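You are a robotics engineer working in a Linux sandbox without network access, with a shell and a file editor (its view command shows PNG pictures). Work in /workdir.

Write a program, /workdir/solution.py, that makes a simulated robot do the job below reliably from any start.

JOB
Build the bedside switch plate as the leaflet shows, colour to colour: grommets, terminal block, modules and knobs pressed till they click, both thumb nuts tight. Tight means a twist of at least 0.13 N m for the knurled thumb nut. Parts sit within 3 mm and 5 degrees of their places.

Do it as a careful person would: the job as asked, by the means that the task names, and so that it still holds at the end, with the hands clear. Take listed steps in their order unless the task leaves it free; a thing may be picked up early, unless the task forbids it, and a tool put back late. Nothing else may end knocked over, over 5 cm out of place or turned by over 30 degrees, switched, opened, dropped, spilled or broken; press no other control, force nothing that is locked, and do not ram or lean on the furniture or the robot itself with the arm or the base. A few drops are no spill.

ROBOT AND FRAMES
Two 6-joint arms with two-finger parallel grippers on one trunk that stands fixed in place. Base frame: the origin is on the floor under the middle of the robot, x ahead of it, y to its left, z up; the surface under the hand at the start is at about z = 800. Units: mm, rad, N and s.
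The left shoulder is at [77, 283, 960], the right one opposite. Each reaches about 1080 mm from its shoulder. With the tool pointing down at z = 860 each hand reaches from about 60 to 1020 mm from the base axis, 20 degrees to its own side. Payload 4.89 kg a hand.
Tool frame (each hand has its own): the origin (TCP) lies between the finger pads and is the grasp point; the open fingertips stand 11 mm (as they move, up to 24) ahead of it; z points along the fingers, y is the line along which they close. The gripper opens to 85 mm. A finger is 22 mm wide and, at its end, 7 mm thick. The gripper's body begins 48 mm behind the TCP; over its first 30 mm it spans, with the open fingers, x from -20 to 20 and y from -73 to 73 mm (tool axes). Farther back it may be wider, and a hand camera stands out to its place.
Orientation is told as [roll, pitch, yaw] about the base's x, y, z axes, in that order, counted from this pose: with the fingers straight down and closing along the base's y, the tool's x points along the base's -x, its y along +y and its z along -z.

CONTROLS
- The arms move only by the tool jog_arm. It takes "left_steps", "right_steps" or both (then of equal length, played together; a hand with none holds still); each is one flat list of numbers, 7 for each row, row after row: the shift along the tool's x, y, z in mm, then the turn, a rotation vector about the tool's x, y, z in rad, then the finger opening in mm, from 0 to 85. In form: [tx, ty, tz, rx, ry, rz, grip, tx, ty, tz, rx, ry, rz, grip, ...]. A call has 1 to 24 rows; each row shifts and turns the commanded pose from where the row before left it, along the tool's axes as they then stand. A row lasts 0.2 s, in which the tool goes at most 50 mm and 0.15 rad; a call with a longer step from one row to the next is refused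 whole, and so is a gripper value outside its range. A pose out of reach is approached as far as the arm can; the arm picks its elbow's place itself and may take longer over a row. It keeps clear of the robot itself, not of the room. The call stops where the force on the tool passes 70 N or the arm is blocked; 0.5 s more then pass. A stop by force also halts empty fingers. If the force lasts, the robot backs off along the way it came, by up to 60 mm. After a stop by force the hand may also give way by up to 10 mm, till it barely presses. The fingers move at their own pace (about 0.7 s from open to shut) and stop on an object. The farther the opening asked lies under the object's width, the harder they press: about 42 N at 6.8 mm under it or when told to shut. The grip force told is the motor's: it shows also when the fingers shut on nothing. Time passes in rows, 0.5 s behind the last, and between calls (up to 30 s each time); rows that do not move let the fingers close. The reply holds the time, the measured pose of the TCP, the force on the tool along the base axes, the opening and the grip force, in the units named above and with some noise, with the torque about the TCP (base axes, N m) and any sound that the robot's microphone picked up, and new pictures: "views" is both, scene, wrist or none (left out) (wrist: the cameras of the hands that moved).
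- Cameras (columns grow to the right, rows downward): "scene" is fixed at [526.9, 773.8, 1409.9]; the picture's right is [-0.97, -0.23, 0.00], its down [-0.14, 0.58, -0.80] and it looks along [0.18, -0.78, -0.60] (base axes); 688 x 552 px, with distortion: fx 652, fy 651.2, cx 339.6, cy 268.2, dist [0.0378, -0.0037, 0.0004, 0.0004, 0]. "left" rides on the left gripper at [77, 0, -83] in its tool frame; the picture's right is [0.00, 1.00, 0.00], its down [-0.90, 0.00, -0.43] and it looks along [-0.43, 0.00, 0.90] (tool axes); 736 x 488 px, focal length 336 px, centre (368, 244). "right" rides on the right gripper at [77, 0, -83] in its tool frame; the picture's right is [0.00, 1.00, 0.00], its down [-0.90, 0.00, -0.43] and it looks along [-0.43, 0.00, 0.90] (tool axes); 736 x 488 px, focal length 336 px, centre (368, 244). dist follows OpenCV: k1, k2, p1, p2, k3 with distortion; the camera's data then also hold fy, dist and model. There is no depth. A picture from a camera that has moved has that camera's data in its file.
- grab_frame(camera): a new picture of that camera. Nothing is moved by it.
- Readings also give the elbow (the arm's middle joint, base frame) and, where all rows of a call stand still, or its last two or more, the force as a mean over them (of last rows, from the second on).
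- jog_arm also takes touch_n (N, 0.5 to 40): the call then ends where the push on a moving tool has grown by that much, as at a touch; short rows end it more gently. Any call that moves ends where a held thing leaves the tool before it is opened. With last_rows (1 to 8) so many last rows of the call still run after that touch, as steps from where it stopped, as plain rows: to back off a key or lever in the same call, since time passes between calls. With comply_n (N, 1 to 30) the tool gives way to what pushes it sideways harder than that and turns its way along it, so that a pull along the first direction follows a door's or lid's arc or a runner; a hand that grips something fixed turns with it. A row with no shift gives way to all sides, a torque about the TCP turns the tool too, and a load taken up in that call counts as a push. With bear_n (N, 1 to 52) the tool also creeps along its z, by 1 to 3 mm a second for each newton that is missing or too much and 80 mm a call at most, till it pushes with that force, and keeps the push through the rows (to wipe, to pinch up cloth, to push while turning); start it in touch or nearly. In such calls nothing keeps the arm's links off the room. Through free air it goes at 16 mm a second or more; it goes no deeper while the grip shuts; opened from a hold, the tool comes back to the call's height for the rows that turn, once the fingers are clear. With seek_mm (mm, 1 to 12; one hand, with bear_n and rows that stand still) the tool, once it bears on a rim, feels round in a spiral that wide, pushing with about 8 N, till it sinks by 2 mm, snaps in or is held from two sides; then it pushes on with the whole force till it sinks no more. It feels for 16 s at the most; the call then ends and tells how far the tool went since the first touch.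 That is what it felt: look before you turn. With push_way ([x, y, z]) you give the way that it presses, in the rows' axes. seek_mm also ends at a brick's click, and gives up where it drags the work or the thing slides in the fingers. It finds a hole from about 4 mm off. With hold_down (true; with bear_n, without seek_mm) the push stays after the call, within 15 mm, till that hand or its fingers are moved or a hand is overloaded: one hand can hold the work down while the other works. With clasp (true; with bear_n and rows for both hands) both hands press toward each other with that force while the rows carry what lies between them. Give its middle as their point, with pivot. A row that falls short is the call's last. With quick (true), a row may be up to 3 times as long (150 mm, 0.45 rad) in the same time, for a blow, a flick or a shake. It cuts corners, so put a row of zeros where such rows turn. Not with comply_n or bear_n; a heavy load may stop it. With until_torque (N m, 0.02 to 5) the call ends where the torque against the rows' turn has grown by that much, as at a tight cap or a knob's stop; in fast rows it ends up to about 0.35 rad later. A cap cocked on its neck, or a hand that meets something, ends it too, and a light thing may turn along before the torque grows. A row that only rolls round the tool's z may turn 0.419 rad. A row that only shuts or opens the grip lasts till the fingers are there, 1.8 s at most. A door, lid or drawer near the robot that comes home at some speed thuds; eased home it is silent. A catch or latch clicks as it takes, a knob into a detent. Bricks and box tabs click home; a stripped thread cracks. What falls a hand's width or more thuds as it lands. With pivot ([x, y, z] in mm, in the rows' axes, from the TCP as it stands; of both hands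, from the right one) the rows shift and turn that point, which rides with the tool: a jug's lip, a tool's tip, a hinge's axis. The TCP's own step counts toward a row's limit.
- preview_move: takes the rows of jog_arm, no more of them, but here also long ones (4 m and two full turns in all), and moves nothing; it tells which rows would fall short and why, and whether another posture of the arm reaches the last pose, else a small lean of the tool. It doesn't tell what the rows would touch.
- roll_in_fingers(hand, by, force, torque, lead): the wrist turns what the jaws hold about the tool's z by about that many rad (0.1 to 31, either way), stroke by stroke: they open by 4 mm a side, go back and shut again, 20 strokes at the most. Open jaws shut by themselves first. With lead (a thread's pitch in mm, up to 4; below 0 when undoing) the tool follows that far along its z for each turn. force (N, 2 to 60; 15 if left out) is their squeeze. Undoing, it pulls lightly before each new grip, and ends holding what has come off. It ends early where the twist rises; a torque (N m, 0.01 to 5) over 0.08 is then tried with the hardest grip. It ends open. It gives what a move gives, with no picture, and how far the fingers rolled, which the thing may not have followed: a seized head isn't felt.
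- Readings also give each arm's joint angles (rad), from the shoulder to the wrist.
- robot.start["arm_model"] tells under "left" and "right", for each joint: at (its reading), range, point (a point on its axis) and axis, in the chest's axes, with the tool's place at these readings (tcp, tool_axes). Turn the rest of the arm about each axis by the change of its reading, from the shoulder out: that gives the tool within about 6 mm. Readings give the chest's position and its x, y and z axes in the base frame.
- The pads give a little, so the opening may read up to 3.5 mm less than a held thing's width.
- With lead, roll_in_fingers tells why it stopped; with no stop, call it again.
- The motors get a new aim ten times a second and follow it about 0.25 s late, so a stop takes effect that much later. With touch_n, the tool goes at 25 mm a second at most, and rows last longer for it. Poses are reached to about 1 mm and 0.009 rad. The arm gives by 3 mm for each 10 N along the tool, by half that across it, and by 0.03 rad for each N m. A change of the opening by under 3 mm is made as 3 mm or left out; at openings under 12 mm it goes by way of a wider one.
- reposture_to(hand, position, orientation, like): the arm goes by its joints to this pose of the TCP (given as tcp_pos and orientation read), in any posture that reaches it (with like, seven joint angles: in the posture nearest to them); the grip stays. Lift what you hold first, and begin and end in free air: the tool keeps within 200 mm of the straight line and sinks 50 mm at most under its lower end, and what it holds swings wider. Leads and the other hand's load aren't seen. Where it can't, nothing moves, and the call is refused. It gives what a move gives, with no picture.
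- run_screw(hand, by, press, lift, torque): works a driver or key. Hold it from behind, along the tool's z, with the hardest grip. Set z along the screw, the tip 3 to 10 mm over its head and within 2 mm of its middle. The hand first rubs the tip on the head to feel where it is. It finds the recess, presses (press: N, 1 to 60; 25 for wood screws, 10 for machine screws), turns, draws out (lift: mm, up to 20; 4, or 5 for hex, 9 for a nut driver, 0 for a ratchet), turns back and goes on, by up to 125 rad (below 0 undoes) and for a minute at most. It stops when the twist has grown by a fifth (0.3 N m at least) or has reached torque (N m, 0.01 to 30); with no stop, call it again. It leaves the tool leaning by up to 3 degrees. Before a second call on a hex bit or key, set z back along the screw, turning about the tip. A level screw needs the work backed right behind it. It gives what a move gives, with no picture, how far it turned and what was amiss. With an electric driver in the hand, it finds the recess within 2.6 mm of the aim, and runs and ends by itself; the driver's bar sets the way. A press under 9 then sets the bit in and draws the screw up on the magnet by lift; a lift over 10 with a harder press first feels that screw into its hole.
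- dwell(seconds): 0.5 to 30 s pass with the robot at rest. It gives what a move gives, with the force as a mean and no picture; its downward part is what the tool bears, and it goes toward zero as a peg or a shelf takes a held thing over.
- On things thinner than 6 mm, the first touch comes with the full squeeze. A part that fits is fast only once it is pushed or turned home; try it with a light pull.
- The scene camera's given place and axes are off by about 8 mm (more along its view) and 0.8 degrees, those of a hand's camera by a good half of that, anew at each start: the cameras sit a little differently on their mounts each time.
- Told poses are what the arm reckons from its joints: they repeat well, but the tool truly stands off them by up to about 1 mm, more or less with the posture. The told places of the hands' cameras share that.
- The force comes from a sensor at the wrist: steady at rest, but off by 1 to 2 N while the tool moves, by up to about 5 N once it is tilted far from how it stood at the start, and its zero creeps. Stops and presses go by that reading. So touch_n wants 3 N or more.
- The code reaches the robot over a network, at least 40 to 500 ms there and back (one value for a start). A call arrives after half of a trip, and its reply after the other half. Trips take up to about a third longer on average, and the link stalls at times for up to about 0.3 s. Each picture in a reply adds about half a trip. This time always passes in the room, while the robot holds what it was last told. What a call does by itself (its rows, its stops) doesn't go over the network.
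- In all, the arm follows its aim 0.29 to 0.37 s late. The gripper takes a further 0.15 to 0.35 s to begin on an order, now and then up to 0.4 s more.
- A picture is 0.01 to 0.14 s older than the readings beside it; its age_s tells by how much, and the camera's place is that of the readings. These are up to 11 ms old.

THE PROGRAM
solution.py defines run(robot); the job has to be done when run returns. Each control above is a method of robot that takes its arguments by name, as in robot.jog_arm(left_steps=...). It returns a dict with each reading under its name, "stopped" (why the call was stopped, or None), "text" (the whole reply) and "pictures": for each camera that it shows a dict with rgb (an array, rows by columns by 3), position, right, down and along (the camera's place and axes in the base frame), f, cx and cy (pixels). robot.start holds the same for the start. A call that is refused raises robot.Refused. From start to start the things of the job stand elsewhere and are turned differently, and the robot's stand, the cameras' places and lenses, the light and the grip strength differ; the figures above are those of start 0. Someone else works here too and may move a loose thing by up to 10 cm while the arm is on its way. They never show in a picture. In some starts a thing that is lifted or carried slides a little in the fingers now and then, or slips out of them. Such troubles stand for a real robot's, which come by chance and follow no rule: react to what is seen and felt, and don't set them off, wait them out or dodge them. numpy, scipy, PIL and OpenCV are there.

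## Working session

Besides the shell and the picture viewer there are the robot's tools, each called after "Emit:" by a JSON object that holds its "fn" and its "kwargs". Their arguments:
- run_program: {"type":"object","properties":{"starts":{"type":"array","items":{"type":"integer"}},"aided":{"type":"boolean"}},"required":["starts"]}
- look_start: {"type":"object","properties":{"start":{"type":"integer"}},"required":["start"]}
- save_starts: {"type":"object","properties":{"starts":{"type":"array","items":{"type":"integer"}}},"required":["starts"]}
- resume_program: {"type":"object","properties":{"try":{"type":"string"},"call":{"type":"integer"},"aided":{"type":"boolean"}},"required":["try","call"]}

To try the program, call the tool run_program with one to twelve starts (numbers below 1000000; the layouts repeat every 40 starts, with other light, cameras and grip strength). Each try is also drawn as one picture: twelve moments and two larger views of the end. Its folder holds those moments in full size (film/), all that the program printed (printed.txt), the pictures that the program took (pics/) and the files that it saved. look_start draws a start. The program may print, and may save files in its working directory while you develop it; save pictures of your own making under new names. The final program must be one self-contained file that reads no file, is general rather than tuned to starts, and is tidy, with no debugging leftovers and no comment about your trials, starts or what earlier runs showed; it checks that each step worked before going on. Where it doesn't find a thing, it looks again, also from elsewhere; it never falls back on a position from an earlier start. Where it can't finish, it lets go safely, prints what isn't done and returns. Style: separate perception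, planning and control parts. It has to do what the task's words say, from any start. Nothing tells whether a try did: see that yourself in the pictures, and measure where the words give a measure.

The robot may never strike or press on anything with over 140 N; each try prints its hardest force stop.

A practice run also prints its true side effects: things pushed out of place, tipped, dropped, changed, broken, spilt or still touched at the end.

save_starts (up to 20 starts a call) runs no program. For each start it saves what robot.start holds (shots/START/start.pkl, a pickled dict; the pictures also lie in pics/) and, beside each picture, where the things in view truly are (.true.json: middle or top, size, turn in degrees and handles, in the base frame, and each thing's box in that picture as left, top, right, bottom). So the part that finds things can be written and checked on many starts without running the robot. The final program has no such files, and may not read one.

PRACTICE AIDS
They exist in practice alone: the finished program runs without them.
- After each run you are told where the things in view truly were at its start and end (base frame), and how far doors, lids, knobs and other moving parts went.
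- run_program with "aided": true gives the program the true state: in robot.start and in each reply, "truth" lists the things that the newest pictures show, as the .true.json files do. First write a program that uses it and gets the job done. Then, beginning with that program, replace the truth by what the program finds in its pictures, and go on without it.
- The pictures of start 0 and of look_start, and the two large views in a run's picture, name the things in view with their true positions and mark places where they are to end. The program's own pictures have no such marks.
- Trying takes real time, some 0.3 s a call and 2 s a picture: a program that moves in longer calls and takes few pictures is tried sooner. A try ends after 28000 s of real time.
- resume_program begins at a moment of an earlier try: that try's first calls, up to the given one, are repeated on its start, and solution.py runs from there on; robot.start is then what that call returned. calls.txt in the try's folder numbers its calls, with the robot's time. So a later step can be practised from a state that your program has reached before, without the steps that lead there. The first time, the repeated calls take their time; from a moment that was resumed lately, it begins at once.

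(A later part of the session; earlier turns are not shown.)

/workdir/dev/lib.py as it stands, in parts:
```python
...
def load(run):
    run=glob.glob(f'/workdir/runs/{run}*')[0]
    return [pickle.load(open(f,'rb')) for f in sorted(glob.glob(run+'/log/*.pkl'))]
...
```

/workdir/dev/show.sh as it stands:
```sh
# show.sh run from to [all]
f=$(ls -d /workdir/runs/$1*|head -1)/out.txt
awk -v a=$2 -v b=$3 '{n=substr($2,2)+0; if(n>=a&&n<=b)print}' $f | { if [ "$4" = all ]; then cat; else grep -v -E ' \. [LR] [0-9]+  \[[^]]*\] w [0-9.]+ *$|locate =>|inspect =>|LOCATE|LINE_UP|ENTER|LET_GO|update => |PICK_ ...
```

Emit:
{"fn": "run_program", "kwargs": {"starts": [40,61,64,69,71,76,77,57,51,62], "aided": true}}

```text
start 40: the program ran to its end; ended at 1845 s after 783 calls; force stops 0; side effects: none; picture: runs/023_start40/film.png
truly, at the start (base frame, mm): grey grid frame middle [730.0, 315.0, 816.0], turned -90.0 degrees; brass faceplate middle [825.0, 315.0, 824.0], turned -90.0 degrees; rubber cable grommet middle [660.0, 245.0, 820.0], turned -90.0 degrees; rubber cable grommet middle [670.0, 329.0, 820.0], turned -89.0 degrees; earth terminal block middle [659.0, 377.0, 819.0], turned -91.0 degrees; rocker switch module middle [774.0, -259.0, 824.0], turned 103.0 degrees; red dimmer module middle [856.0, 21.0, 824.0], turned 155.0 degrees; blue dimmer module middle [656.0, 4.0, 824.0], turned -54.0 degrees; charger module middle [759.0, -91.0, 824.0], turned -164.0 degrees; knurled thumb nut middle [604.0, -63.0, 809.0], turned 90.0 degrees; red dimmer knob middle [657.0, -113.0, 820.0], turned 7.0 degrees; knurled thumb nut middle [645.0, -213.0, 819.0], turned -135.0 degrees; blue dimmer knob middle [673.0, -255.0, 820.0], turned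 -131.0 degrees; drill driver chuck middle [837.0, 510.0, 1007.0], turned to -0.0 degrees (shut 0.0, open 360.0); mounted steel back box middle [750.0, 90.0, 851.0], turned -90.0 degrees; switch kit board middle [760.0, 90.0, 810.0], turned -90.0 degrees
truly, at the end (base frame, mm): brass faceplate middle [752.0, 91.0, 870.0], turned -91.0 degrees; rocker switch module middle [753.0, 133.0, 867.0], turned 89.0 degrees; red dimmer module middle [752.0, 105.0, 873.0], turned -91.0 degrees; blue dimmer module middle [752.0, 77.0, 873.0], turned 89.0 degrees; charger module middle [752.0, 49.0, 867.0], turned -91.0 degrees; knurled thumb nut middle [752.0, 158.0, 889.0], turned -69.0 degrees; red dimmer knob middle [752.0, 105.0, 892.0], turned -44.0 degrees; knurled thumb nut middle [751.0, 22.0, 889.0], turned 33.0 degrees; blue dimmer knob middle [752.0, 77.0, 892.0], turned -47.0 degrees; glue gun switch middle [750.0, -520.0, 949.0], turned to -8.0 degrees (shut -8.0, open 8.0); glue gun trigger middle [741.0, -505.0, 885.0], slid to -0.0 (shut 0.0, open 12.0)
truly, parts that move: drill driver chuck turns from 0 (shut) to 360 (open) degrees: -0 at the start, -0 to -0 on the way, -0 at the end; glue gun switch turns from -8 (shut) to 8 (open) degrees: -8 at the start, -8 to -8 on the way, -8 at the end; glue gun trigger slides from 0 (shut) to 12 (open) mm: -0 at the start, -0 to -0 on the way, -0 at the end; drill driver trigger slides from 0 (shut) to 8 (open) mm: -0 at the start, -0 to -0 on the way, -0 at the end; drill driver battery release button slides from 0 (shut) to 4 (open) mm: -0 at the start, -0 to -0 on the way, -0 at the end; arbor press ram slides from 0 (shut) to 40 (open) mm: -0 at the start, -0 to -0 on the way, -0 at the end; fluted dowel slides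 from 0 (shut) to 25 (open) mm: 0 at the start, 0 to 0 on the way, 0 at the end; arbor press lever turns from 0 (shut) to 100 (open) degrees: -0 at the start, -0 to -0 on the way, -0 at the end
The switch plate is built.
t 1845 calls 784 5:the clearing is taken; 5:the clearing is taken; 6:the clearing is taken; 6:the clearing is taken; 9:the hand met something

start 61: the program ran to its end; ended at 1388 s after 598 calls; force stops 0; side effects: none; picture: runs/023_start61/film.png
truly, at the start (base frame, mm): grey grid frame middle [730.0, 315.0, 816.0], turned -90.0 degrees; brass faceplate middle [825.0, 315.0, 824.0], turned -90.0 degrees; rubber cable grommet middle [663.0, 134.0, 820.0], turned -173.0 degrees; rubber cable grommet middle [683.0, 324.0, 820.0], turned 5.0 degrees; earth terminal block middle [662.0, 183.0, 819.0], turned 136.0 degrees; rocker switch module middle [787.0, -259.0, 824.0], turned -43.0 degrees; red dimmer module middle [886.0, -77.0, 824.0], turned -178.0 degrees; blue dimmer module middle [752.0, -153.0, 824.0], turned 67.0 degrees; charger module middle [855.0, 56.0, 824.0], turned 34.0 degrees; knurled thumb nut middle [894.0, -259.0, 819.0], turned 178.0 degrees; red dimmer knob middle [703.0, -259.0, 820.0], turned 58.0 degrees; knurled thumb nut middle [568.0, -137.0, 807.0], turned 177.0 degrees; blue dimmer knob middle [679.0, -190.0, 820.0], turned 73.0 degrees; drill driver chuck middle [837.0, 510.0, 1007.0], turned to -0.0 degrees (shut 0.0, open 360.0); glue gun switch middle [750.0, -520.0, 949.0], turned to -8.0 degrees (shut -8.0, open 8.0); glue gun trigger middle [741.0, -505.0, 885.0], slid to -0.0 (shut 0.0, open 12.0)
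truly, at the end (base frame, mm): brass faceplate middle [751.0, 89.0, 870.0], turned -90.0 degrees; rocker switch module middle [750.0, 131.0, 867.0], turned 90.0 degrees; red dimmer module middle [750.0, 103.0, 873.0], turned 90.0 degrees; blue dimmer module middle [750.0, 75.0, 873.0], turned 90.0 degrees; charger module middle [750.0, 47.0, 867.0], turned 89.0 degrees; knurled thumb nut middle [751.0, 21.0, 889.0], turned 89.0 degrees; red dimmer knob middle [750.0, 103.0, 892.0], turned -29.0 degrees; knurled thumb nut middle [751.0, 157.0, 889.0], turned 118.0 degrees; blue dimmer knob middle [750.0, 75.0, 892.0], turned 147.0 degrees; glue gun switch middle [750.0, -520.0, 949.0], turned to -8.0 degrees (shut -8.0, open 8.0); socket tester middle [700.0, -693.0, 940.0], turned 180.0 degrees; glue gun trigger middle [741.0, -505.0, 885.0], slid to -0.0 (shut 0.0, open 12.0)
truly, parts that move: drill driver chuck turns from 0 (shut) to 360 (open) degrees: -0 at the start, -0 to -0 on the way, -0 at the end; glue gun switch turns from -8 (shut) to 8 (open) degrees: -8 at the start, -8 to -8 on the way, -8 at the end; glue gun trigger slides from 0 (shut) to 12 (open) mm: -0 at the start, -0 to -0 on the way, -0 at the end; drill driver trigger slides from 0 (shut) to 8 (open) mm: -0 at the start, -0 to -0 on the way, -0 at the end; drill driver direction switch slides from 0 (shut) to 8 (open) mm: 0 at the start, 0 to 0 on the way, 0 at the end; drill driver battery release button slides from 0 (shut) to 4 (open) mm: -0 at the start, -0 to -0 on the way, -0 at the end; arbor press ram slides from 0 (shut) to 40 (open) mm: -0 at the start, -0 to -0 on the way, -0 at the end; fluted dowel slides from 0 (shut) to 25 (open) mm: 0 at the start, 0 to 0 on the way, 0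 at the end
The switch plate is built.
t 1388 calls 599 10:a finger came down on something

start 64: the program ran to its end; ended at 1526 s after 682 calls; force stops 0; side effects: none; picture: runs/023_start64/film.png
truly, at the start (base frame, mm): grey grid frame middle [730.0, 315.0, 816.0], turned -90.0 degrees; brass faceplate middle [821.0, 341.0, 824.0], turned -105.0 degrees; rubber cable grommet middle [660.0, 221.0, 820.0], turned 47.0 degrees; rubber cable grommet middle [661.0, 271.0, 820.0], turned 149.0 degrees; earth terminal block middle [668.0, 176.0, 819.0], turned 91.0 degrees; rocker switch module middle [890.0, -225.0, 824.0], turned 55.0 degrees; red dimmer module middle [850.0, 105.0, 824.0], turned -164.0 degrees; blue dimmer module middle [785.0, -205.0, 824.0], turned -168.0 degrees; charger module middle [735.0, -72.0, 824.0], turned 97.0 degrees; knurled thumb nut middle [864.0, -135.0, 819.0], turned -177.0 degrees; red dimmer knob middle [640.0, -84.0, 820.0], turned 141.0 degrees; knurled thumb nut middle [699.0, -233.0, 819.0], turned 90.0 degrees; blue dimmer knob middle [694.0, -295.0, 811.0], turned 176.0 degrees; mounted steel back box middle [750.0, 90.0, 851.0], turned -90.0 degrees; switch kit board middle [760.0, 90.0, 810.0], turned -90.0 degrees
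truly, at the end (base frame, mm): brass faceplate middle [751.0, 88.0, 870.0], turned -90.0 degrees; rocker switch module middle [752.0, 130.0, 867.0], turned 90.0 degrees; red dimmer module middle [751.0, 102.0, 873.0], turned 90.0 degrees; blue dimmer module middle [751.0, 74.0, 873.0], turned 89.0 degrees; charger module middle [751.0, 46.0, 867.0], turned 89.0 degrees; knurled thumb nut middle [751.0, 157.0, 889.0], turned -173.0 degrees; red dimmer knob middle [751.0, 102.0, 892.0], turned -140.0 degrees; knurled thumb nut middle [751.0, 21.0, 889.0], turned 151.0 degrees; blue dimmer knob middle [751.0, 74.0, 892.0], turned 105.0 degrees; glue gun switch middle [750.0, -520.0, 949.0], turned to -8.0 degrees (shut -8.0, open 8.0); glue gun trigger middle [741.0, -504.0, 885.0], slid to -0.0 (shut 0.0, open 12.0)
truly, parts that move: glue gun switch turns from -8 (shut) to 8 (open) degrees: -8 at the start, -8 to -8 on the way, -8 at the end; glue gun trigger slides from 0 (shut) to 12 (open) mm: -0 at the start, -0 to -0 on the way, -0 at the end; drill driver battery release button slides from 0 (shut) to 4 (open) mm: -0 at the start, -0 to -0 on the way, -0 at the end; laser level switch turns from -8 (shut) to 8 (open) degrees: -8 at the start, -8 to -8 on the way, -8 at the end; drill driver chuck turns from 0 (shut) to 360 (open) degrees: -0 at the start, -0 to -0 on the way, -0 at the end; arbor press ram slides from 0 (shut) to 40 (open) mm: -0 at the start, -0 to -0 on the way, -0 at the end; fluted dowel slides from 0 (shut) to 25 (open) mm: 0 at the start, 0 to 0 on the way, 0 at the end; spare battery release button slides from 0 (shut) to 4 (open) mm: -0 at the start, -0 to -0 on the way, -0 at the end
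The switch plate is built.
t 1526 calls 683

start 69: the program ran to its end; ended at 1421 s after 618 calls; force stops 0; side effects: none; picture: runs/023_start69/film.png
truly, at the start (base frame, mm): grey grid frame middle [699.0, 287.0, 816.0], turned -88.0 degrees; brass faceplate middle [775.0, 315.0, 824.0], turned -90.0 degrees; rubber cable grommet middle [600.0, 238.0, 820.0], turned 116.0 degrees; rubber cable grommet middle [610.0, 295.0, 820.0], turned -90.0 degrees; earth terminal block middle [606.0, 337.0, 819.0], turned -99.0 degrees; rocker switch module middle [827.0, -223.0, 824.0], turned -79.0 degrees; red dimmer module middle [819.0, -42.0, 824.0], turned -124.0 degrees; blue dimmer module middle [822.0, -105.0, 824.0], turned -147.0 degrees; charger module middle [833.0, 112.0, 824.0], turned -14.0 degrees; knurled thumb nut middle [731.0, -156.0, 819.0], turned -1.0 degrees; red dimmer knob middle [682.0, -282.0, 813.0], turned -54.0 degrees; knurled thumb nut middle [551.0, -199.0, 809.0], turned -88.0 degrees; blue dimmer knob middle [524.0, -84.0, 808.0], turned -160.0 degrees; drill driver chuck middle [787.0, 510.0, 1007.0], turned to -0.0 degrees (shut 0.0, open 360.0); mounted steel back box middle [700.0, 90.0, 851.0], turned -90.0 degrees; switch kit board middle [710.0, 90.0, 810.0], turned -90.0 degrees
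truly, at the end (base frame, mm): brass faceplate middle [701.0, 92.0, 870.0], turned -90.0 degrees; rocker switch module middle [700.0, 133.0, 867.0], turned -89.0 degrees; red dimmer module middle [700.0, 105.0, 873.0], turned -90.0 degrees; blue dimmer module middle [700.0, 77.0, 873.0], turned -90.0 degrees; charger module middle [700.0, 49.0, 867.0], turned -89.0 degrees; knurled thumb nut middle [700.0, 159.0, 889.0], turned -73.0 degrees; red dimmer knob middle [700.0, 105.0, 892.0], turned 20.0 degrees; knurled thumb nut middle [701.0, 23.0, 889.0], turned -81.0 degrees; blue dimmer knob middle [700.0, 77.0, 892.0], turned -100.0 degrees; glue gun switch middle [700.0, -520.0, 949.0], turned to -8.0 degrees (shut -8.0, open 8.0); socket tester middle [650.0, -693.0, 940.0], turned -180.0 degrees; glue gun trigger middle [691.0, -504.0, 885.0], slid to -0.0 (shut 0.0, open 12.0); glue gun middle [686.0, -496.0, 873.0], turned -150.0 degrees; drill driver chuck middle [787.0, 510.0, 1007.0], turned to -0.0 degrees (shut 0.0, open 360.0); glue stick middle [746.0, -599.0, 925.0], turned -150.0 degrees
truly, parts that move: drill driver chuck turns from 0 (shut) to 360 (open) degrees: -0 at the start, -0 to -0 on the way, -0 at the end; glue gun switch turns from -8 (shut) to 8 (open) degrees: -8 at the start, -8 to -8 on the way, -8 at the end; glue gun trigger slides from 0 (shut) to 12 (open) mm: -0 at the start, -0 to -0 on the way, -0 at the end; drill driver battery release button slides from 0 (shut) to 4 (open) mm: -0 at the start, -0 to -0 on the way, -0 at the end; drill driver trigger slides from 0 (shut) to 8 (open) mm: -0 at the start, -0 to -0 on the way, -0 at the end; arbor press ram slides from 0 (shut) to 40 (open) mm: -0 at the start, -0 to -0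 on the way, -0 at the end; fluted dowel slides from 0 (shut) to 25 (open) mm: 0 at the start, 0 to 0 on the way, 0 at the end; arbor press lever turns from 0 (shut) to 100 (open) degrees: -0 at the start, -0 to -0 on the way, -0 at the end
The switch plate is built.
t 1421 calls 619

start 71: the program ran to its end; ended at 1489 s after 621 calls; force stops 0; side effects: none; picture: runs/023_start71/film.png
truly, at the start (base frame, mm): grey grid frame middle [960.0, -40.0, 816.0], turned -92.0 degrees; brass faceplate middle [906.0, 185.0, 824.0], turned 38.0 degrees; rubber cable grommet middle [799.0, 81.0, 820.0], turned 124.0 degrees; rubber cable grommet middle [799.0, 149.0, 820.0], turned 136.0 degrees; earth terminal block middle [759.0, 31.0, 819.0], turned 11.0 degrees; rocker switch module middle [758.0, -180.0, 824.0], turned -49.0 degrees; red dimmer module middle [951.0, -203.0, 824.0], turned 72.0 degrees; blue dimmer module middle [919.0, -277.0, 824.0], turned 179.0 degrees; charger module middle [894.0, -207.0, 824.0], turned -59.0 degrees; knurled thumb nut middle [870.0, -396.0, 819.0], turned -54.0 degrees; red dimmer knob middle [759.0, -357.0, 820.0], turned -85.0 degrees; knurled thumb nut middle [672.0, -294.0, 807.0], turned -34.0 degrees; blue dimmer knob middle [697.0, -328.0, 811.0], turned 98.0 degrees
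truly, at the end (base frame, mm): brass faceplate middle [850.0, -59.0, 870.0], turned -90.0 degrees; rocker switch module middle [849.0, -17.0, 867.0], turned -90.0 degrees; red dimmer module middle [849.0, -45.0, 873.0], turned 90.0 degrees; blue dimmer module middle [849.0, -73.0, 873.0], turned 90.0 degrees; charger module middle [849.0, -101.0, 867.0], turned -89.0 degrees; knurled thumb nut middle [849.0, -128.0, 889.0], turned -157.0 degrees; red dimmer knob middle [849.0, -45.0, 892.0], turned -166.0 degrees; knurled thumb nut middle [849.0, 8.0, 889.0], turned -146.0 degrees; blue dimmer knob middle [849.0, -73.0, 892.0], turned 165.0 degrees
truly, parts that move: drill driver chuck turns from 0 (shut) to 360 (open) degrees: -0 at the start, -0 to -0 on the way, -0 at the end; drill driver battery release button slides from 0 (shut) to 4 (open) mm: -0 at the start, -0 to -0 on the way, -0 at the end; arbor press ram slides from 0 (shut) to 40 (open) mm: -0 at the start, -0 to -0 on the way, -0 at the end; fluted dowel slides from 0 (shut) to 25 (open) mm: 0 at the start, 0 to 0 on the way, 0 at the end; glue gun switch turns from -8 (shut) to 8 (open) degrees: -8 at the start, -8 to -8 on the way, -8 at the end; glue gun trigger slides from 0 (shut) to 12 (open) mm: -0 at the start, -0 to -0 on the way, -0 at the end
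The switch plate is built.
t 1489 calls 622

start 76: the program ran to its end; ended at 1388 s after 593 calls; force stops 0; side effects: none; picture: runs/023_start76/film.png
truly, at the start (base frame, mm): grey grid frame middle [580.0, 365.0, 816.0], turned -90.0 degrees; brass faceplate middle [675.0, 365.0, 824.0], turned -90.0 degrees; rubber cable grommet middle [508.0, 239.0, 820.0], turned -142.0 degrees; rubber cable grommet middle [514.0, 196.0, 820.0], turned -123.0 degrees; earth terminal block middle [510.0, 405.0, 819.0], turned -90.0 degrees; rocker switch module middle [683.0, -191.0, 824.0], turned -168.0 degrees; red dimmer module middle [718.0, 128.0, 824.0], turned -23.0 degrees; blue dimmer module middle [476.0, 27.0, 824.0], turned -116.0 degrees; charger module middle [718.0, 15.0, 824.0], turned 146.0 degrees; knurled thumb nut middle [749.0, -202.0, 819.0], turned -115.0 degrees; red dimmer knob middle [582.0, -41.0, 820.0], turned 48.0 degrees; knurled thumb nut middle [454.0, -126.0, 807.0], turned -91.0 degrees; blue dimmer knob middle [591.0, -218.0, 820.0], turned 13.0 degrees; drill driver chuck middle [687.0, 560.0, 1007.0], turned to -0.0 degrees (shut 0.0, open 360.0); arbor press ram middle [825.0, -180.0, 990.0], slid to -0.0 (shut 0.0, open 40.0); fluted dowel middle [825.0, -180.0, 882.0], slid to 0.0 (shut 0.0, open 25.0)
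truly, at the end (base frame, mm): brass faceplate middle [599.0, 139.0, 870.0], turned -90.0 degrees; rocker switch module middle [598.0, 182.0, 867.0], turned -90.0 degrees; red dimmer module middle [598.0, 154.0, 873.0], turned -90.0 degrees; blue dimmer module middle [598.0, 126.0, 873.0], turned -90.0 degrees; charger module middle [598.0, 98.0, 867.0], turned -90.0 degrees; knurled thumb nut middle [599.0, 72.0, 889.0], turned -58.0 degrees; red dimmer knob middle [598.0, 154.0, 892.0], turned -14.0 degrees; knurled thumb nut middle [599.0, 208.0, 889.0], turned 174.0 degrees; blue dimmer knob middle [598.0, 126.0, 892.0], turned -45.0 degrees; glue gun switch middle [600.0, -470.0, 949.0], turned to -8.0 degrees (shut -8.0, open 8.0); socket tester middle [550.0, -643.0, 940.0], turned 180.0 degrees; glue gun trigger middle [591.0, -455.0, 885.0], slid to -0.0 (shut 0.0, open 12.0); glue gun middle [586.0, -446.0, 873.0], turned -150.0 degrees; glue gun plug middle [700.0, -643.0, 940.0], turned 180.0 degrees; glue gun cord middle [649.0, -586.0, 813.0]
truly, parts that move: drill driver chuck turns from 0 (shut) to 360 (open) degrees: -0 at the start, -0 to -0 on the way, -0 at the end; arbor press ram slides from 0 (shut) to 40 (open) mm: -0 at the start, -0 to -0 on the way, -0 at the end; fluted dowel slides from 0 (shut) to 25 (open) mm: 0 at the start, 0 to 0 on the way, 0 at the end; laser level switch turns from -8 (shut) to 8 (open) degrees: -8 at the start, -8 to -8 on the way, -8 at the end; glue gun trigger slides from 0 (shut) to 12 (open) mm: -0 at the start, -0 to -0 on the way, -0 at the end; drill driver battery release button slides from 0 (shut) to 4 (open) mm: -0 at the start, -0 to -0 on the way, -0 at the end; glue gun switch turns from -8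 (shut) to 8 (open) degrees: -8 at the start, -8 to -8 on the way, -8 at the end
The switch plate is built.
t 1388 calls 594 10:a finger came down on something

start 77: the program ran to its end; ended at 1456 s after 591 calls; force stops 0; side effects: none; picture: runs/023_start77/film.png
truly, at the start (base frame, mm): grey grid frame middle [780.0, 315.0, 816.0], turned -90.0 degrees; brass faceplate middle [858.0, 344.0, 824.0], turned -97.0 degrees; rubber cable grommet middle [710.0, 245.0, 820.0], turned -90.0 degrees; rubber cable grommet middle [726.0, 300.0, 820.0], turned 124.0 degrees; earth terminal block middle [706.0, 182.0, 819.0], turned 74.0 degrees; rocker switch module middle [931.0, -214.0, 824.0], turned -69.0 degrees; red dimmer module middle [790.0, -75.0, 834.0], turned -90.0 degrees; blue dimmer module middle [913.0, -135.0, 824.0], turned 92.0 degrees; charger module middle [888.0, -42.0, 824.0], turned 41.0 degrees; knurled thumb nut middle [650.0, -48.0, 809.0], turned 92.0 degrees; red dimmer knob middle [750.0, -250.0, 820.0], turned -159.0 degrees; knurled thumb nut middle [711.0, -161.0, 819.0], turned 159.0 degrees; blue dimmer knob middle [795.0, -154.0, 820.0], turned 129.0 degrees; glue gun switch middle [800.0, -520.0, 949.0], turned to -8.0 degrees (shut -8.0, open 8.0); glue gun trigger middle [791.0, -505.0, 885.0], slid to -0.0 (shut 0.0, open 12.0); drill driver chuck middle [887.0, 510.0, 1007.0], turned to -0.0 degrees (shut 0.0, open 360.0)
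truly, at the end (base frame, mm): brass faceplate middle [800.0, 90.0, 870.0], turned -90.0 degrees; rocker switch module middle [801.0, 132.0, 867.0], turned -91.0 degrees; red dimmer module middle [801.0, 104.0, 873.0], turned -90.0 degrees; blue dimmer module middle [801.0, 76.0, 873.0], turned 89.0 degrees; charger module middle [800.0, 48.0, 867.0], turned 89.0 degrees; knurled thumb nut middle [801.0, 158.0, 889.0], turned 150.0 degrees; red dimmer knob middle [801.0, 104.0, 892.0], turned 102.0 degrees; knurled thumb nut middle [800.0, 22.0, 889.0], turned 91.0 degrees; blue dimmer knob middle [801.0, 76.0, 892.0], turned -164.0 degrees
truly, parts that move: glue gun switch turns from -8 (shut) to 8 (open) degrees: -8 at the start, -8 to -8 on the way, -8 at the end; glue gun trigger slides from 0 (shut) to 12 (open) mm: -0 at the start, -0 to -0 on the way, -0 at the end; drill driver chuck turns from 0 (shut) to 360 (open) degrees: -0 at the start, -0 to -0 on the way, -0 at the end; drill driver battery release button slides from 0 (shut) to 4 (open) mm: -0 at the start, -0 to -0 on the way, -0 at the end; arbor press ram slides from 0 (shut) to 40 (open) mm: -0 at the start, -0 to -0 on the way, -0 at the end; fluted dowel slides from 0 (shut) to 25 (open) mm: 0 at the start, 0 to 0 on the way, 0 at the end; arbor press lever turns from 0 (shut) to 100 (open) degrees: -0 at the start, -0 to -0 on the way, -0 at the end; laser level switch turns from -8 (shut) to 8 (open) degrees: -8 at the start, -8 to -8 on the way, -8 at the end
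The switch plate is built.
t 1456 calls 592 6:the part has shifted too far in the fingers

start 57: the program ran to its end; ended at 1309 s after 509 calls; force stops 0; side effects: none; picture: runs/023_start57/film.png
truly, at the start (base frame, mm): grey grid frame middle [680.0, 265.0, 816.0], turned -90.0 degrees; brass faceplate middle [775.0, 265.0, 824.0], turned -90.0 degrees; rubber cable grommet middle [620.0, 114.0, 820.0], turned -12.0 degrees; rubber cable grommet middle [610.0, 245.0, 820.0], turned -90.0 degrees; earth terminal block middle [635.0, 296.0, 819.0], turned 86.0 degrees; rocker switch module middle [612.0, -66.0, 824.0], turned -2.0 degrees; red dimmer module middle [690.0, -125.0, 834.0], turned -90.0 degrees; blue dimmer module middle [814.0, -341.0, 813.0], turned -81.0 degrees; charger module middle [770.0, -103.0, 824.0], turned -21.0 degrees; knurled thumb nut middle [750.0, -292.0, 819.0], turned 160.0 degrees; red dimmer knob middle [668.0, -340.0, 808.0], turned -6.0 degrees; knurled thumb nut middle [648.0, -181.0, 819.0], turned -150.0 degrees; blue dimmer knob middle [645.0, -278.0, 820.0], turned 20.0 degrees; mounted steel back box middle [700.0, 40.0, 851.0], turned -90.0 degrees; glue gun switch middle [700.0, -570.0, 949.0], turned to -8.0 degrees (shut -8.0, open 8.0); switch kit board middle [710.0, 40.0, 810.0], turned -90.0 degrees
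truly, at the end (base frame, mm): brass faceplate middle [699.0, 42.0, 870.0], turned -90.0 degrees; rocker switch module middle [699.0, 83.0, 867.0], turned -90.0 degrees; red dimmer module middle [699.0, 55.0, 873.0], turned -90.0 degrees; blue dimmer module middle [698.0, 27.0, 873.0], turned 90.0 degrees; charger module middle [698.0, -1.0, 867.0], turned -90.0 degrees; knurled thumb nut middle [699.0, -27.0, 889.0], turned 61.0 degrees; red dimmer knob middle [699.0, 55.0, 892.0], turned 14.0 degrees; knurled thumb nut middle [699.0, 109.0, 889.0], turned 149.0 degrees; blue dimmer knob middle [698.0, 27.0, 892.0], turned -63.0 degrees; glue gun switch middle [700.0, -570.0, 949.0], turned to -8.0 degrees (shut -8.0, open 8.0); glue gun trigger middle [691.0, -555.0, 885.0], slid to -0.0 (shut 0.0, open 12.0); socket tester middle [650.0, -743.0, 940.0], turned 180.0 degrees; glue gun middle [686.0, -546.0, 873.0], turned -150.0 degrees; drill driver chuck middle [787.0, 460.0, 1007.0], turned to -0.0 degrees (shut 0.0, open 360.0)
truly, parts that move: glue gun switch turns from -8 (shut) to 8 (open) degrees: -8 at the start, -8 to -8 on the way, -8 at the end; drill driver chuck turns from 0 (shut) to 360 (open) degrees: -0 at the start, -0 to -0 on the way, -0 at the end; glue gun trigger slides from 0 (shut) to 12 (open) mm: -0 at the start, -0 to -0 on the way, -0 at the end; drill driver battery release button slides from 0 (shut) to 4 (open) mm: -0 at the start, -0 to -0 on the way, -0 at the end; arbor press ram slides from 0 (shut) to 40 (open) mm: -0 at the start, -0 to -0 on the way, -0 at the end; fluted dowel slides from 0 (shut) to 25 (open) mm: 0 at the start, 0 to 0 on the way, 0 at the end
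The switch plate is built.
t 1309 calls 510

start 51: the program ran to its end; ended at 1253 s after 551 calls; force stops 0; side effects: none; picture: runs/023_start51/film.png
truly, at the start (base frame, mm): grey grid frame middle [730.0, 215.0, 816.0], turned -90.0 degrees; brass faceplate middle [825.0, 215.0, 824.0], turned -90.0 degrees; rubber cable grommet middle [677.0, 244.0, 820.0], turned -126.0 degrees; rubber cable grommet middle [651.0, 56.0, 820.0], turned 78.0 degrees; earth terminal block middle [658.0, -74.0, 819.0], turned -52.0 degrees; rocker switch module middle [828.0, -423.0, 812.0], turned 100.0 degrees; red dimmer module middle [872.0, -177.0, 824.0], turned 43.0 degrees; blue dimmer module middle [610.0, -171.0, 820.0], turned 179.0 degrees; charger module middle [840.0, -36.0, 824.0], turned 15.0 degrees; knurled thumb nut middle [651.0, -120.0, 819.0], turned -14.0 degrees; red dimmer knob middle [564.0, -182.0, 808.0], turned 34.0 degrees; knurled thumb nut middle [680.0, -339.0, 819.0], turned 101.0 degrees; blue dimmer knob middle [636.0, -306.0, 820.0], turned -106.0 degrees; mounted steel back box middle [750.0, -10.0, 851.0], turned -90.0 degrees; switch kit board middle [760.0, -10.0, 810.0], turned -90.0 degrees; drill driver chuck middle [837.0, 410.0, 1007.0], turned to -0.0 degrees (shut 0.0, open 360.0)
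truly, at the end (base frame, mm): brass faceplate middle [750.0, -10.0, 870.0], turned -90.0 degrees; rocker switch module middle [750.0, 33.0, 867.0], turned 90.0 degrees; red dimmer module middle [750.0, 5.0, 873.0], turned -90.0 degrees; blue dimmer module middle [750.0, -23.0, 873.0], turned 90.0 degrees; charger module middle [750.0, -51.0, 867.0], turned -90.0 degrees; knurled thumb nut middle [751.0, 59.0, 889.0], turned -90.0 degrees; red dimmer knob middle [750.0, 5.0, 892.0], turned 104.0 degrees; knurled thumb nut middle [751.0, -77.0, 889.0], turned -43.0 degrees; blue dimmer knob middle [750.0, -23.0, 892.0], turned 167.0 degrees; glue gun switch middle [750.0, -620.0, 949.0], turned to -8.0 degrees (shut -8.0, open 8.0)
truly, parts that move: drill driver chuck turns from 0 (shut) to 360 (open) degrees: -0 at the start, -0 to -0 on the way, -0 at the end; glue gun switch turns from -8 (shut) to 8 (open) degrees: -8 at the start, -8 to -8 on the way, -8 at the end; laser level switch turns from -8 (shut) to 8 (open) degrees: -8 at the start, -8 to -8 on the way, -8 at the end; drill driver battery release button slides from 0 (shut) to 4 (open) mm: -0 at the start, -0 to -0 on the way, -0 at the end; arbor press ram slides from 0 (shut) to 40 (open) mm: -0 at the start, -0 to -0 on the way, -0 at the end; fluted dowel slides from 0 (shut) to 25 (open) mm: 0 at the start, 0 to 0 on the way, 0 at the end; glue gun trigger slides from 0 (shut) to 12 (open) mm: -0 at the start, -0 to -0 on the way, -0 at the end
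The switch plate is built.
t 1253 calls 552

start 62: the program ran to its end; ended at 1716 s after 804 calls; force stops 0; side effects: none; picture: runs/023_start62/film.png
truly, at the start (base frame, mm): grey grid frame middle [830.0, 265.0, 816.0], turned -90.0 degrees; brass faceplate middle [925.0, 265.0, 824.0], turned -90.0 degrees; rubber cable grommet middle [760.0, 195.0, 820.0], turned -90.0 degrees; rubber cable grommet middle [758.0, 145.0, 820.0], turned 25.0 degrees; earth terminal block middle [761.0, 277.0, 819.0], turned -148.0 degrees; rocker switch module middle [766.0, -71.0, 824.0], turned 166.0 degrees; red dimmer module middle [864.0, -122.0, 824.0], turned -148.0 degrees; blue dimmer module middle [963.0, -186.0, 824.0], turned 151.0 degrees; charger module middle [971.0, 85.0, 824.0], turned -170.0 degrees; knurled thumb nut middle [760.0, -125.0, 819.0], turned -90.0 degrees; red dimmer knob middle [810.0, -289.0, 820.0], turned -94.0 degrees; knurled thumb nut middle [762.0, -203.0, 819.0], turned 32.0 degrees; blue dimmer knob middle [689.0, -267.0, 808.0], turned 175.0 degrees
truly, at the end (base frame, mm): grey grid frame middle [850.0, 125.0, 862.0], turned -90.0 degrees; brass faceplate middle [925.0, 265.0, 824.0], turned -90.0 degrees; earth terminal block middle [851.0, 40.0, 841.0], turned -90.0 degrees; rocker switch module middle [850.0, 83.0, 865.0], turned 90.0 degrees; red dimmer module middle [844.0, 17.0, 858.0], turned -1.0 degrees; blue dimmer module middle [963.0, -186.0, 824.0], turned 151.0 degrees; charger module middle [971.0, 85.0, 824.0], turned -170.0 degrees; knurled thumb nut middle [760.0, -125.0, 819.0], turned -90.0 degrees; red dimmer knob middle [810.0, -289.0, 820.0], turned -95.0 degrees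; knurled thumb nut middle [762.0, -203.0, 819.0], turned 32.0 degrees; blue dimmer knob middle [689.0, -267.0, 808.0], turned 175.0 degrees
truly, parts that move: drill driver chuck turns from 0 (shut) to 360 (open) degrees: -0 at the start, -0 to -0 on the way, -0 at the end; drill driver battery release button slides from 0 (shut) to 4 (open) mm: -0 at the start, -0 to -0 on the way, -0 at the end; arbor press ram slides from 0 (shut) to 40 (open) mm: -0 at the start, -0 to -0 on the way, -0 at the end; fluted dowel slides from 0 (shut) to 25 (open) mm: 0 at the start, 0 to 0 on the way, 0 at the end; glue gun switch turns from -8 (shut) to 8 (open) degrees: -8 at the start, -8 to -8 on the way, -8 at the end; glue gun trigger slides from 0 (shut) to 12 (open) mm: -0 at the start, -0 to -0 on the way, -0 at the end; laser level switch turns from -8 (shut) to 8 (open) degrees: -8 at the start, -8 to -8 on the way, -8 at the end; drill driver trigger slides from 0 (shut) to 8 (open) mm: -0 at the start, -0 to -0 on the way, -0 at the end
Not done: red dimmer, blue dimmer, charger, faceplate, thumb nut, thumb nut, red knob, blue knob
t 1716 calls 805 3:the part slipped from the fingers; 4:the part did not go in; 5:the part slipped from the fingers
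```

```bash
cd /workdir; grep -n "TROUBLE" runs/023_start*/out.txt | cut -c1-140; n=$(grep "TROUBLE" runs/023_start62/out.txt | head -1 | sed -E 's/.*#([0-9]+).*/\1/'); bash dev/show.sh 023_start62 $((n-14)) $((n+60))
```

```text
runs/023_start40/out.txt:401: 527.5 #245   TROUBLE in put_down : the clearing is taken
runs/023_start40/out.txt:409: 533.5 #249       TROUBLE in put_down : the clearing is taken
runs/023_start40/out.txt:552: 711.5 #337   TROUBLE in put_down : the clearing is taken
runs/023_start40/out.txt:560: 717.8 #341       TROUBLE in put_down : the clearing is taken
runs/023_start40/out.txt:928:1193.0 #580   TROUBLE in pick_up : the hand met something
runs/023_start61/out.txt:828:1090.7 #499   TROUBLE in pick_up : a finger came down on something
runs/023_start62/out.txt:237: 332.2 #152   TROUBLE in insert : the part slipped from the fingers
runs/023_start62/out.txt:373: 536.8 #234   TROUBLE in insert : the part did not go in
runs/023_start62/out.txt:815:1111.0 #508     TROUBLE in enter : the part slipped from the fingers
runs/023_start76/out.txt:799:1031.7 #478   TROUBLE in pick_up : a finger came down on something
runs/023_start77/out.txt:527: 676.8 #327     TROUBLE in line_up : the part has shifted too far in the fingers
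 300.2 #138 insert => True 
 300.2 #138 fit_part => True 
 300.2 #138 STEP terminal block True
 300.2 #138 FIT_PART grid frame [ 0. 0. 25.]
 300.2 #138 plan => Carry(left grid frame lean 0 w 46/62 -> [850. 39. 859.] lean 0 final grip [ 0. -0. 23.2]) (0.1s)
 300.2 #138 INSPECT grid frame [831. 266. 817.] sc 1.26 e 0.79 f 0.61 tilt 0 ( 0) d [1.1 0.5 0.9] 
 307.4 #142 grid frame [831. 265. 817.] sc 1.30 e 0.79 f 0.73 tilt 0 ( 0) d [1. 0.1 0.7] 
 307.4 #142 plan => Carry(left grid frame lean 0 w 46/62 -> [850. 39. 859.] lean 0 final grip [ 0. 0. 23.2]) (0.1s)
 319.4 #146 track => (P[830.5 265.4 812.6] r[-0.1 0. 0.4], 0.81) (0.0s)
 322.5 #147 . L 7 {'touch_n': 6} [829.5, 265.4, 839.0] w 62.4 
 323.7 #148 . L 1 {'touch_n': 6} [829.4, 265.5, 837.2] w 62.4 
 327.6 #150 . L 3 {'touch_n': 12} [829.5, 265.4, 845.2] w 46.1 
 332.2 #152 . L 12 [847.0, 65.7, 930.4] w 35.6 | stopped in row 11 (left hand): the held thing left the tool; the commanded pose is now the measured one
 332.2 #152 TROUBLE in insert : the part slipped from the fingers
 332.2 #152 RECOVER
 335.7 #155 SECURE grid frame [ 0. 0. 25.]
 335.7 #155 SEE_SEATED grid frame [ 0. 0. 25.]
 342.4 #159 track => (P[849.9 39.2 833.8] r[-0.1 -0.2 0.4], 0.62) (0.1s)
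 342.4 #159 see_seated => in box P[-1.5 -0.1 25.5] r[2.4 1.6 0.1] e 0.30 f 0.46 
 342.4 #159 secure => True 
 342.4 #159 fit_part => True 
 342.4 #159 STEP grid frame True
 342.4 #159 FIT_PART rocker switch [ 0. 42. 18.]
 342.4 #159 plan => Carry(right rocker switch lean 30 w 34/50 -> [636. -21. 799.] lean 60 grip [ 0. 22.6 26.5]) (0.2s)
 348.1 #160 INSPECT rocker switch [766. -71. 824.] sc 1.00 e 0.55 f 0.90 tilt 90 ( 90) d [-0.5 0. -0.1] 
 359.8 #165 rocker switch [765. -71. 824.] sc 1.15 e 0.68 f 0.92 tilt 90 ( 90) d [-0.7 -0.2 -0.3] 
 359.8 #165 plan => Carry(right rocker switch lean 30 w 34/50 -> [636. -21. 799.] lean 60 grip [ 0. 22.5 26.6]) (0.2s)
 373.1 #168 . R 14 [768.6, -73.6, 913.1] w 50.0 F [2.4 0.2 0.7] 
 374.4 #169 . R 1 [776.5, -74.2, 882.8] w 50.0 F [ 2.5 -0.2 0.7] 
 374.4 #170 track => (P[750. -67.2 823.5] r[75. 59. 59.2], 0.66) (0.0s)
 377.3 #171 . R 7 {'touch_n': 6} [776.8, -73.6, 848.4] w 50.0 F [2.4 0.3 0.8] 
 378.5 #172 . R 1 {'touch_n': 6} [777.0, -73.6, 846.4] w 50.0 F [2.6 0.4 0.4] 
 381.0 #173 . R 1 [777.0, -73.6, 846.7] w 34.0 F [2.5 0.3 0.5] 
 382.4 #174 . R 2 {'touch_n': 12} [777.0, -73.5, 854.3] w 34.0 F [ 2.5 0.1 -0.2] 
 384.1 #175 . R 3 [768.6, -72.6, 904.8] w 34.0 F [ 2.7 0.3 -0.5] 
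 388.7 #176 . R 18 [620.2, -3.7, 890.5] w 34.0 F [-2.6 3.1 -0.4] 
 389.9 #177 . R 1 [620.2, -3.4, 871.6] w 34.0 F [-3.2 3. 0.1] 
 392.6 #178 . R 8 {'touch_n': 4.5} [620.8, -3.7, 835.1] w 34.0 F [-2.9 3.4 0.3] 
 394.8 #179 . R 9 {'touch_n': 4} [620.4, -3.8, 827.3] w 34.0 F [-2.9 3.1 1.4] | stopped in row 7 (right hand): TOUCH; the commanded pose now lies on the row's line, as far along as t
 396.4 #180 . R 1 [620.4, -3.8, 827.3] w 50.0 F [-3.2 3.4 0.1] 
 398.0 #181 . R 3 [620.4, -3.8, 873.9] w 50.0 F [-3.3 3.4 -0.3] 
 398.0 #181 plan => Carry(left rocker switch lean 0 w 34/50 -> [850. 81. 851.] lean 0 final grip [ 0. 0. 40.8]) (0.0s)
 399.3 #182 . R 1 [620.6, -4.0, 883.5] w 50.0 F [-3.3 3.2 -0.5] 
 406.7 #184 INSPECT rocker switch [636. -20. 815.] sc 1.00 e 1.00 f 1.00 tilt 0 ( 90) d [-130.3 51. -9. ] BAD
 417.1 #188 rocker switch [637. -20. 816.] sc 1.18 e 0.67 f 0.87 tilt 0 ( 0) d [ 0.3 -0.5 0.3] 
 417.1 #188 plan => Carry(left rocker switch lean 0 w 34/50 -> [850. 81. 852.] lean 0 final grip [ 0. -0.1 40.8]) (0.0s)
 423.1 #191 track => (P[637.3 -19.6 800.7] r[-0.4 -0.3 45.5], 0.70) (0.0s)
 426.0 #192 . L 7 {'touch_n': 6} [636.2, -20.4, 844.4] w 50.4 
 427.3 #193 . L 1 {'touch_n': 6} [635.6, -19.9, 842.9] w 50.4 
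 431.3 #195 . L 3 {'touch_n': 12} [635.5, -19.9, 850.8] w 34.0 
 436.4 #198 track => (P[848.4 79.2 905.5] r[-0.2 -0.1 0.4], 0.54) (0.0s)
 436.4 #198 track => (P[850.1 39.3 833.6] r[-0.1 -0.2 0.4], 0.59) (0.1s)
 438.3 #199 . L 1 {'touch_n': 6} [849.9, 80.5, 947.0] w 34.0 
 439.6 #200 . L 1 {'touch_n': 6} [849.8, 80.5, 948.2] w 34.0 
 440.7 #201 . L 1 {'touch_n': 6} [849.9, 81.6, 948.1] w 34.0 
 440.7 #201 line_up => P[850.6 81.1 851.6] r[-0.1 -0. 0.2] 
 440.7 #201 grip P[-1. -0.2 40.7] r[127.2 127.1 0.3] box P[850.1 39.3 833.8] r[-0. -0.1 0.4] [([849.0, 39.0, 851.0], 0)]
 443.1 #202 . L 7 {'touch_n': 6} [849.8, 81.6, 913.3] w 34.0 
 443.1 #203 track => (P[850. 79.7 870.9] r[-0.1 -0.1 0.5], 0.60) (0.0s)
 443.1 #203 track => (P[850.2 39. 833.6] r[-0.2 -0.2 0.4], 0.60) (0.1s)
 444.9 #204 . L 1 {'touch_n': 6} [849.2, 82.3, 912.5] w 34.0 
 444.9 #204 line_up => P[850.4 81.6 851.6] r[-0.1 -0. -0.1] 
 444.9 #204 grip P[-1. -0.2 40.7] r[127.2 127.1 0.3] box P[850.2 39. 833.8] r[-0. -0.1 0.4] [([849.0, 39.0, 851.0], 0)]
 446.7 #205 . L 10 {'touch_n': 4.5} [849.2, 82.2, 908.8] w 34.0 | stopped in row 5 (left hand): TOUCH; the commanded pose now lies on the row's line, as far along as th
 449.2 #206 . L 7 {'bear_n': 10} [849.2, 82.2, 908.8] w 34.0 F [-1.3 0.4 10.8] 
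 450.4 #207 enter => False 
 451.8 #209 track => (P[849.1 80.8 871. ] r[-0.1 -0.1 -0. ], 0.57) (0.0s)
 451.8 #209 track => (P[850.1 39.3 833.7] r[-0.2 -0.2 0.4], 0.60) (0.1s)
 453.6 #210 . L 1 {'touch_n': 6} [849.9, 81.4, 913.1] w 34.0 
 453.6 #210 line_up => P[850.4 81.1 851.8] r[-0.1 -0. -0.1] 
 453.6 #210 grip P[-1. -0.3 40.7] r[127.2 127.1 0.3] box P[850.1 39.3 833.8] r[-0. -0.1 0.4] [([849.0, 39.0, 851.0], 0)]
 455.3 #211 . L 10 {'touch_n': 4.5} [849.7, 81.6, 908.9] w 34.0 | stopped in row 5 (left hand): TOUCH; the commanded pose now lies on the row's line, as far along as th
 457.8 #212 . L 7 {'bear_n': 10} [849.6, 81.6, 908.9] w 34.0 F [-1. 0.3 9. ] 
```

```bash
cd /workdir && grep -hE "SEE_SEATED|see_seated =>" runs/02[023]_start*/out.txt | awk '/SEE_SEATED/{k=$4" "$5} /see_seated =>/{print k, $(NF-2), $NF}' | sort | awk '{k=$1" "$2; a[k]=a[k]" "$3"/"$4} END{for(k in a) print k, a[k]}' | cut -c1-900; ls runs/023_start62/pics | sed -n 1,3p; python3 - <<'E'
import pickle,cv2,numpy as np
ims=[]
for n in (157,159):
    name,k,q=pickle.load(open('/workdir/runs/023_start62/log/%04d.pkl'%n,'rb'))
    ims+= [cv2.imdecode(p['rgb'],1)[...,::-1] for p in q['pictures'].values()]
cv2.imwrite('/workdir/pics/m.png',np.hstack(ims))
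E
```

```text
red dimmer  0.37/0.78 0.43/0.79 0.52/0.81 0.56/0.82 0.59/0.84 0.59/0.84
faceplate [  0.66/0.74 0.66/0.75 0.71/0.74 0.72/0.65 0.72/0.65 0.73/0.74 0.75/0.74 0.75/0.74 0.75/0.75 0.75/0.76 0.77/0.61 0.77/0.65 0.77/0.65 0.77/0.68 0.78/0.63 0.78/0.75 0.79/0.63
thumb nut  0.45/0.93 0.47/0.91 0.47/0.94 0.47/0.95 0.48/0.93 0.49/0.92 0.50/0.93 0.50/0.94 0.51/0.94 0.51/0.99 0.52/0.90 0.52/0.93 0.52/0.93 0.52/0.94 0.52/0.96 0.52/0.96 0.53/0.91 0.53/0.96 0.53/0.96 0.54/0.89 0.54/0.89 0.54/0.91 0.54/0.92 0.54/0.96 0.55/0.89 0.55/0.92 0.55/0.92 0.56/0.88 0.56/0.93 0.56/0.97 0.57/0.89 0.57/0.93 0.57/0.94 0.58/0.91 0.58/0.92 0.58/0.93 0.58/0.95 0.58/0.95 0.58/0.95 0.59/0.91 0.59/0.91 0.59/0.93 0.59/0.96 0.60/0.90 0.60/0.92 0.60/0.94 0.60/0.94 0.60/0.95 0.61/0.90 0.61/0.93 0.61/0.93 0.61/0.94 0.62/0.95 0.62/0.99 0.63/0.87 0.63/0.89 0.64/0.91 0.64/0.92 0.64/0.94 0.64/0.95 0.65/0.93 0.65/0.94 0.65/0.97 0.66/0.94 0.67/0.96 0.69/0.91 0.69/0.93 0.71/0.90
grid frame  0.30/0.46 0.72/0.82 0.74/0.67 0.75/0.84 0.76/0.85 0.77/0.83 0.78/0.81 0.78/0.81 0.78/0.81 0.79/0.75 0.79/0.81 0.80/0.78 0.81/0.81 0.82/0.80 0.82/0.83 0.83/0.79 0.83/0.80 0.83/0.80 0.83/0.81 0.83/0.82 0.84/0.81 0.85/0.74 0.86/0.78 0.86/0.79
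rocker switch  0.42/0.80 0.49/0.63
grommet [  0.66/0.55 0.71/0.63 0.72/0.78
000_left.json
000_left.png
000_right.json
```

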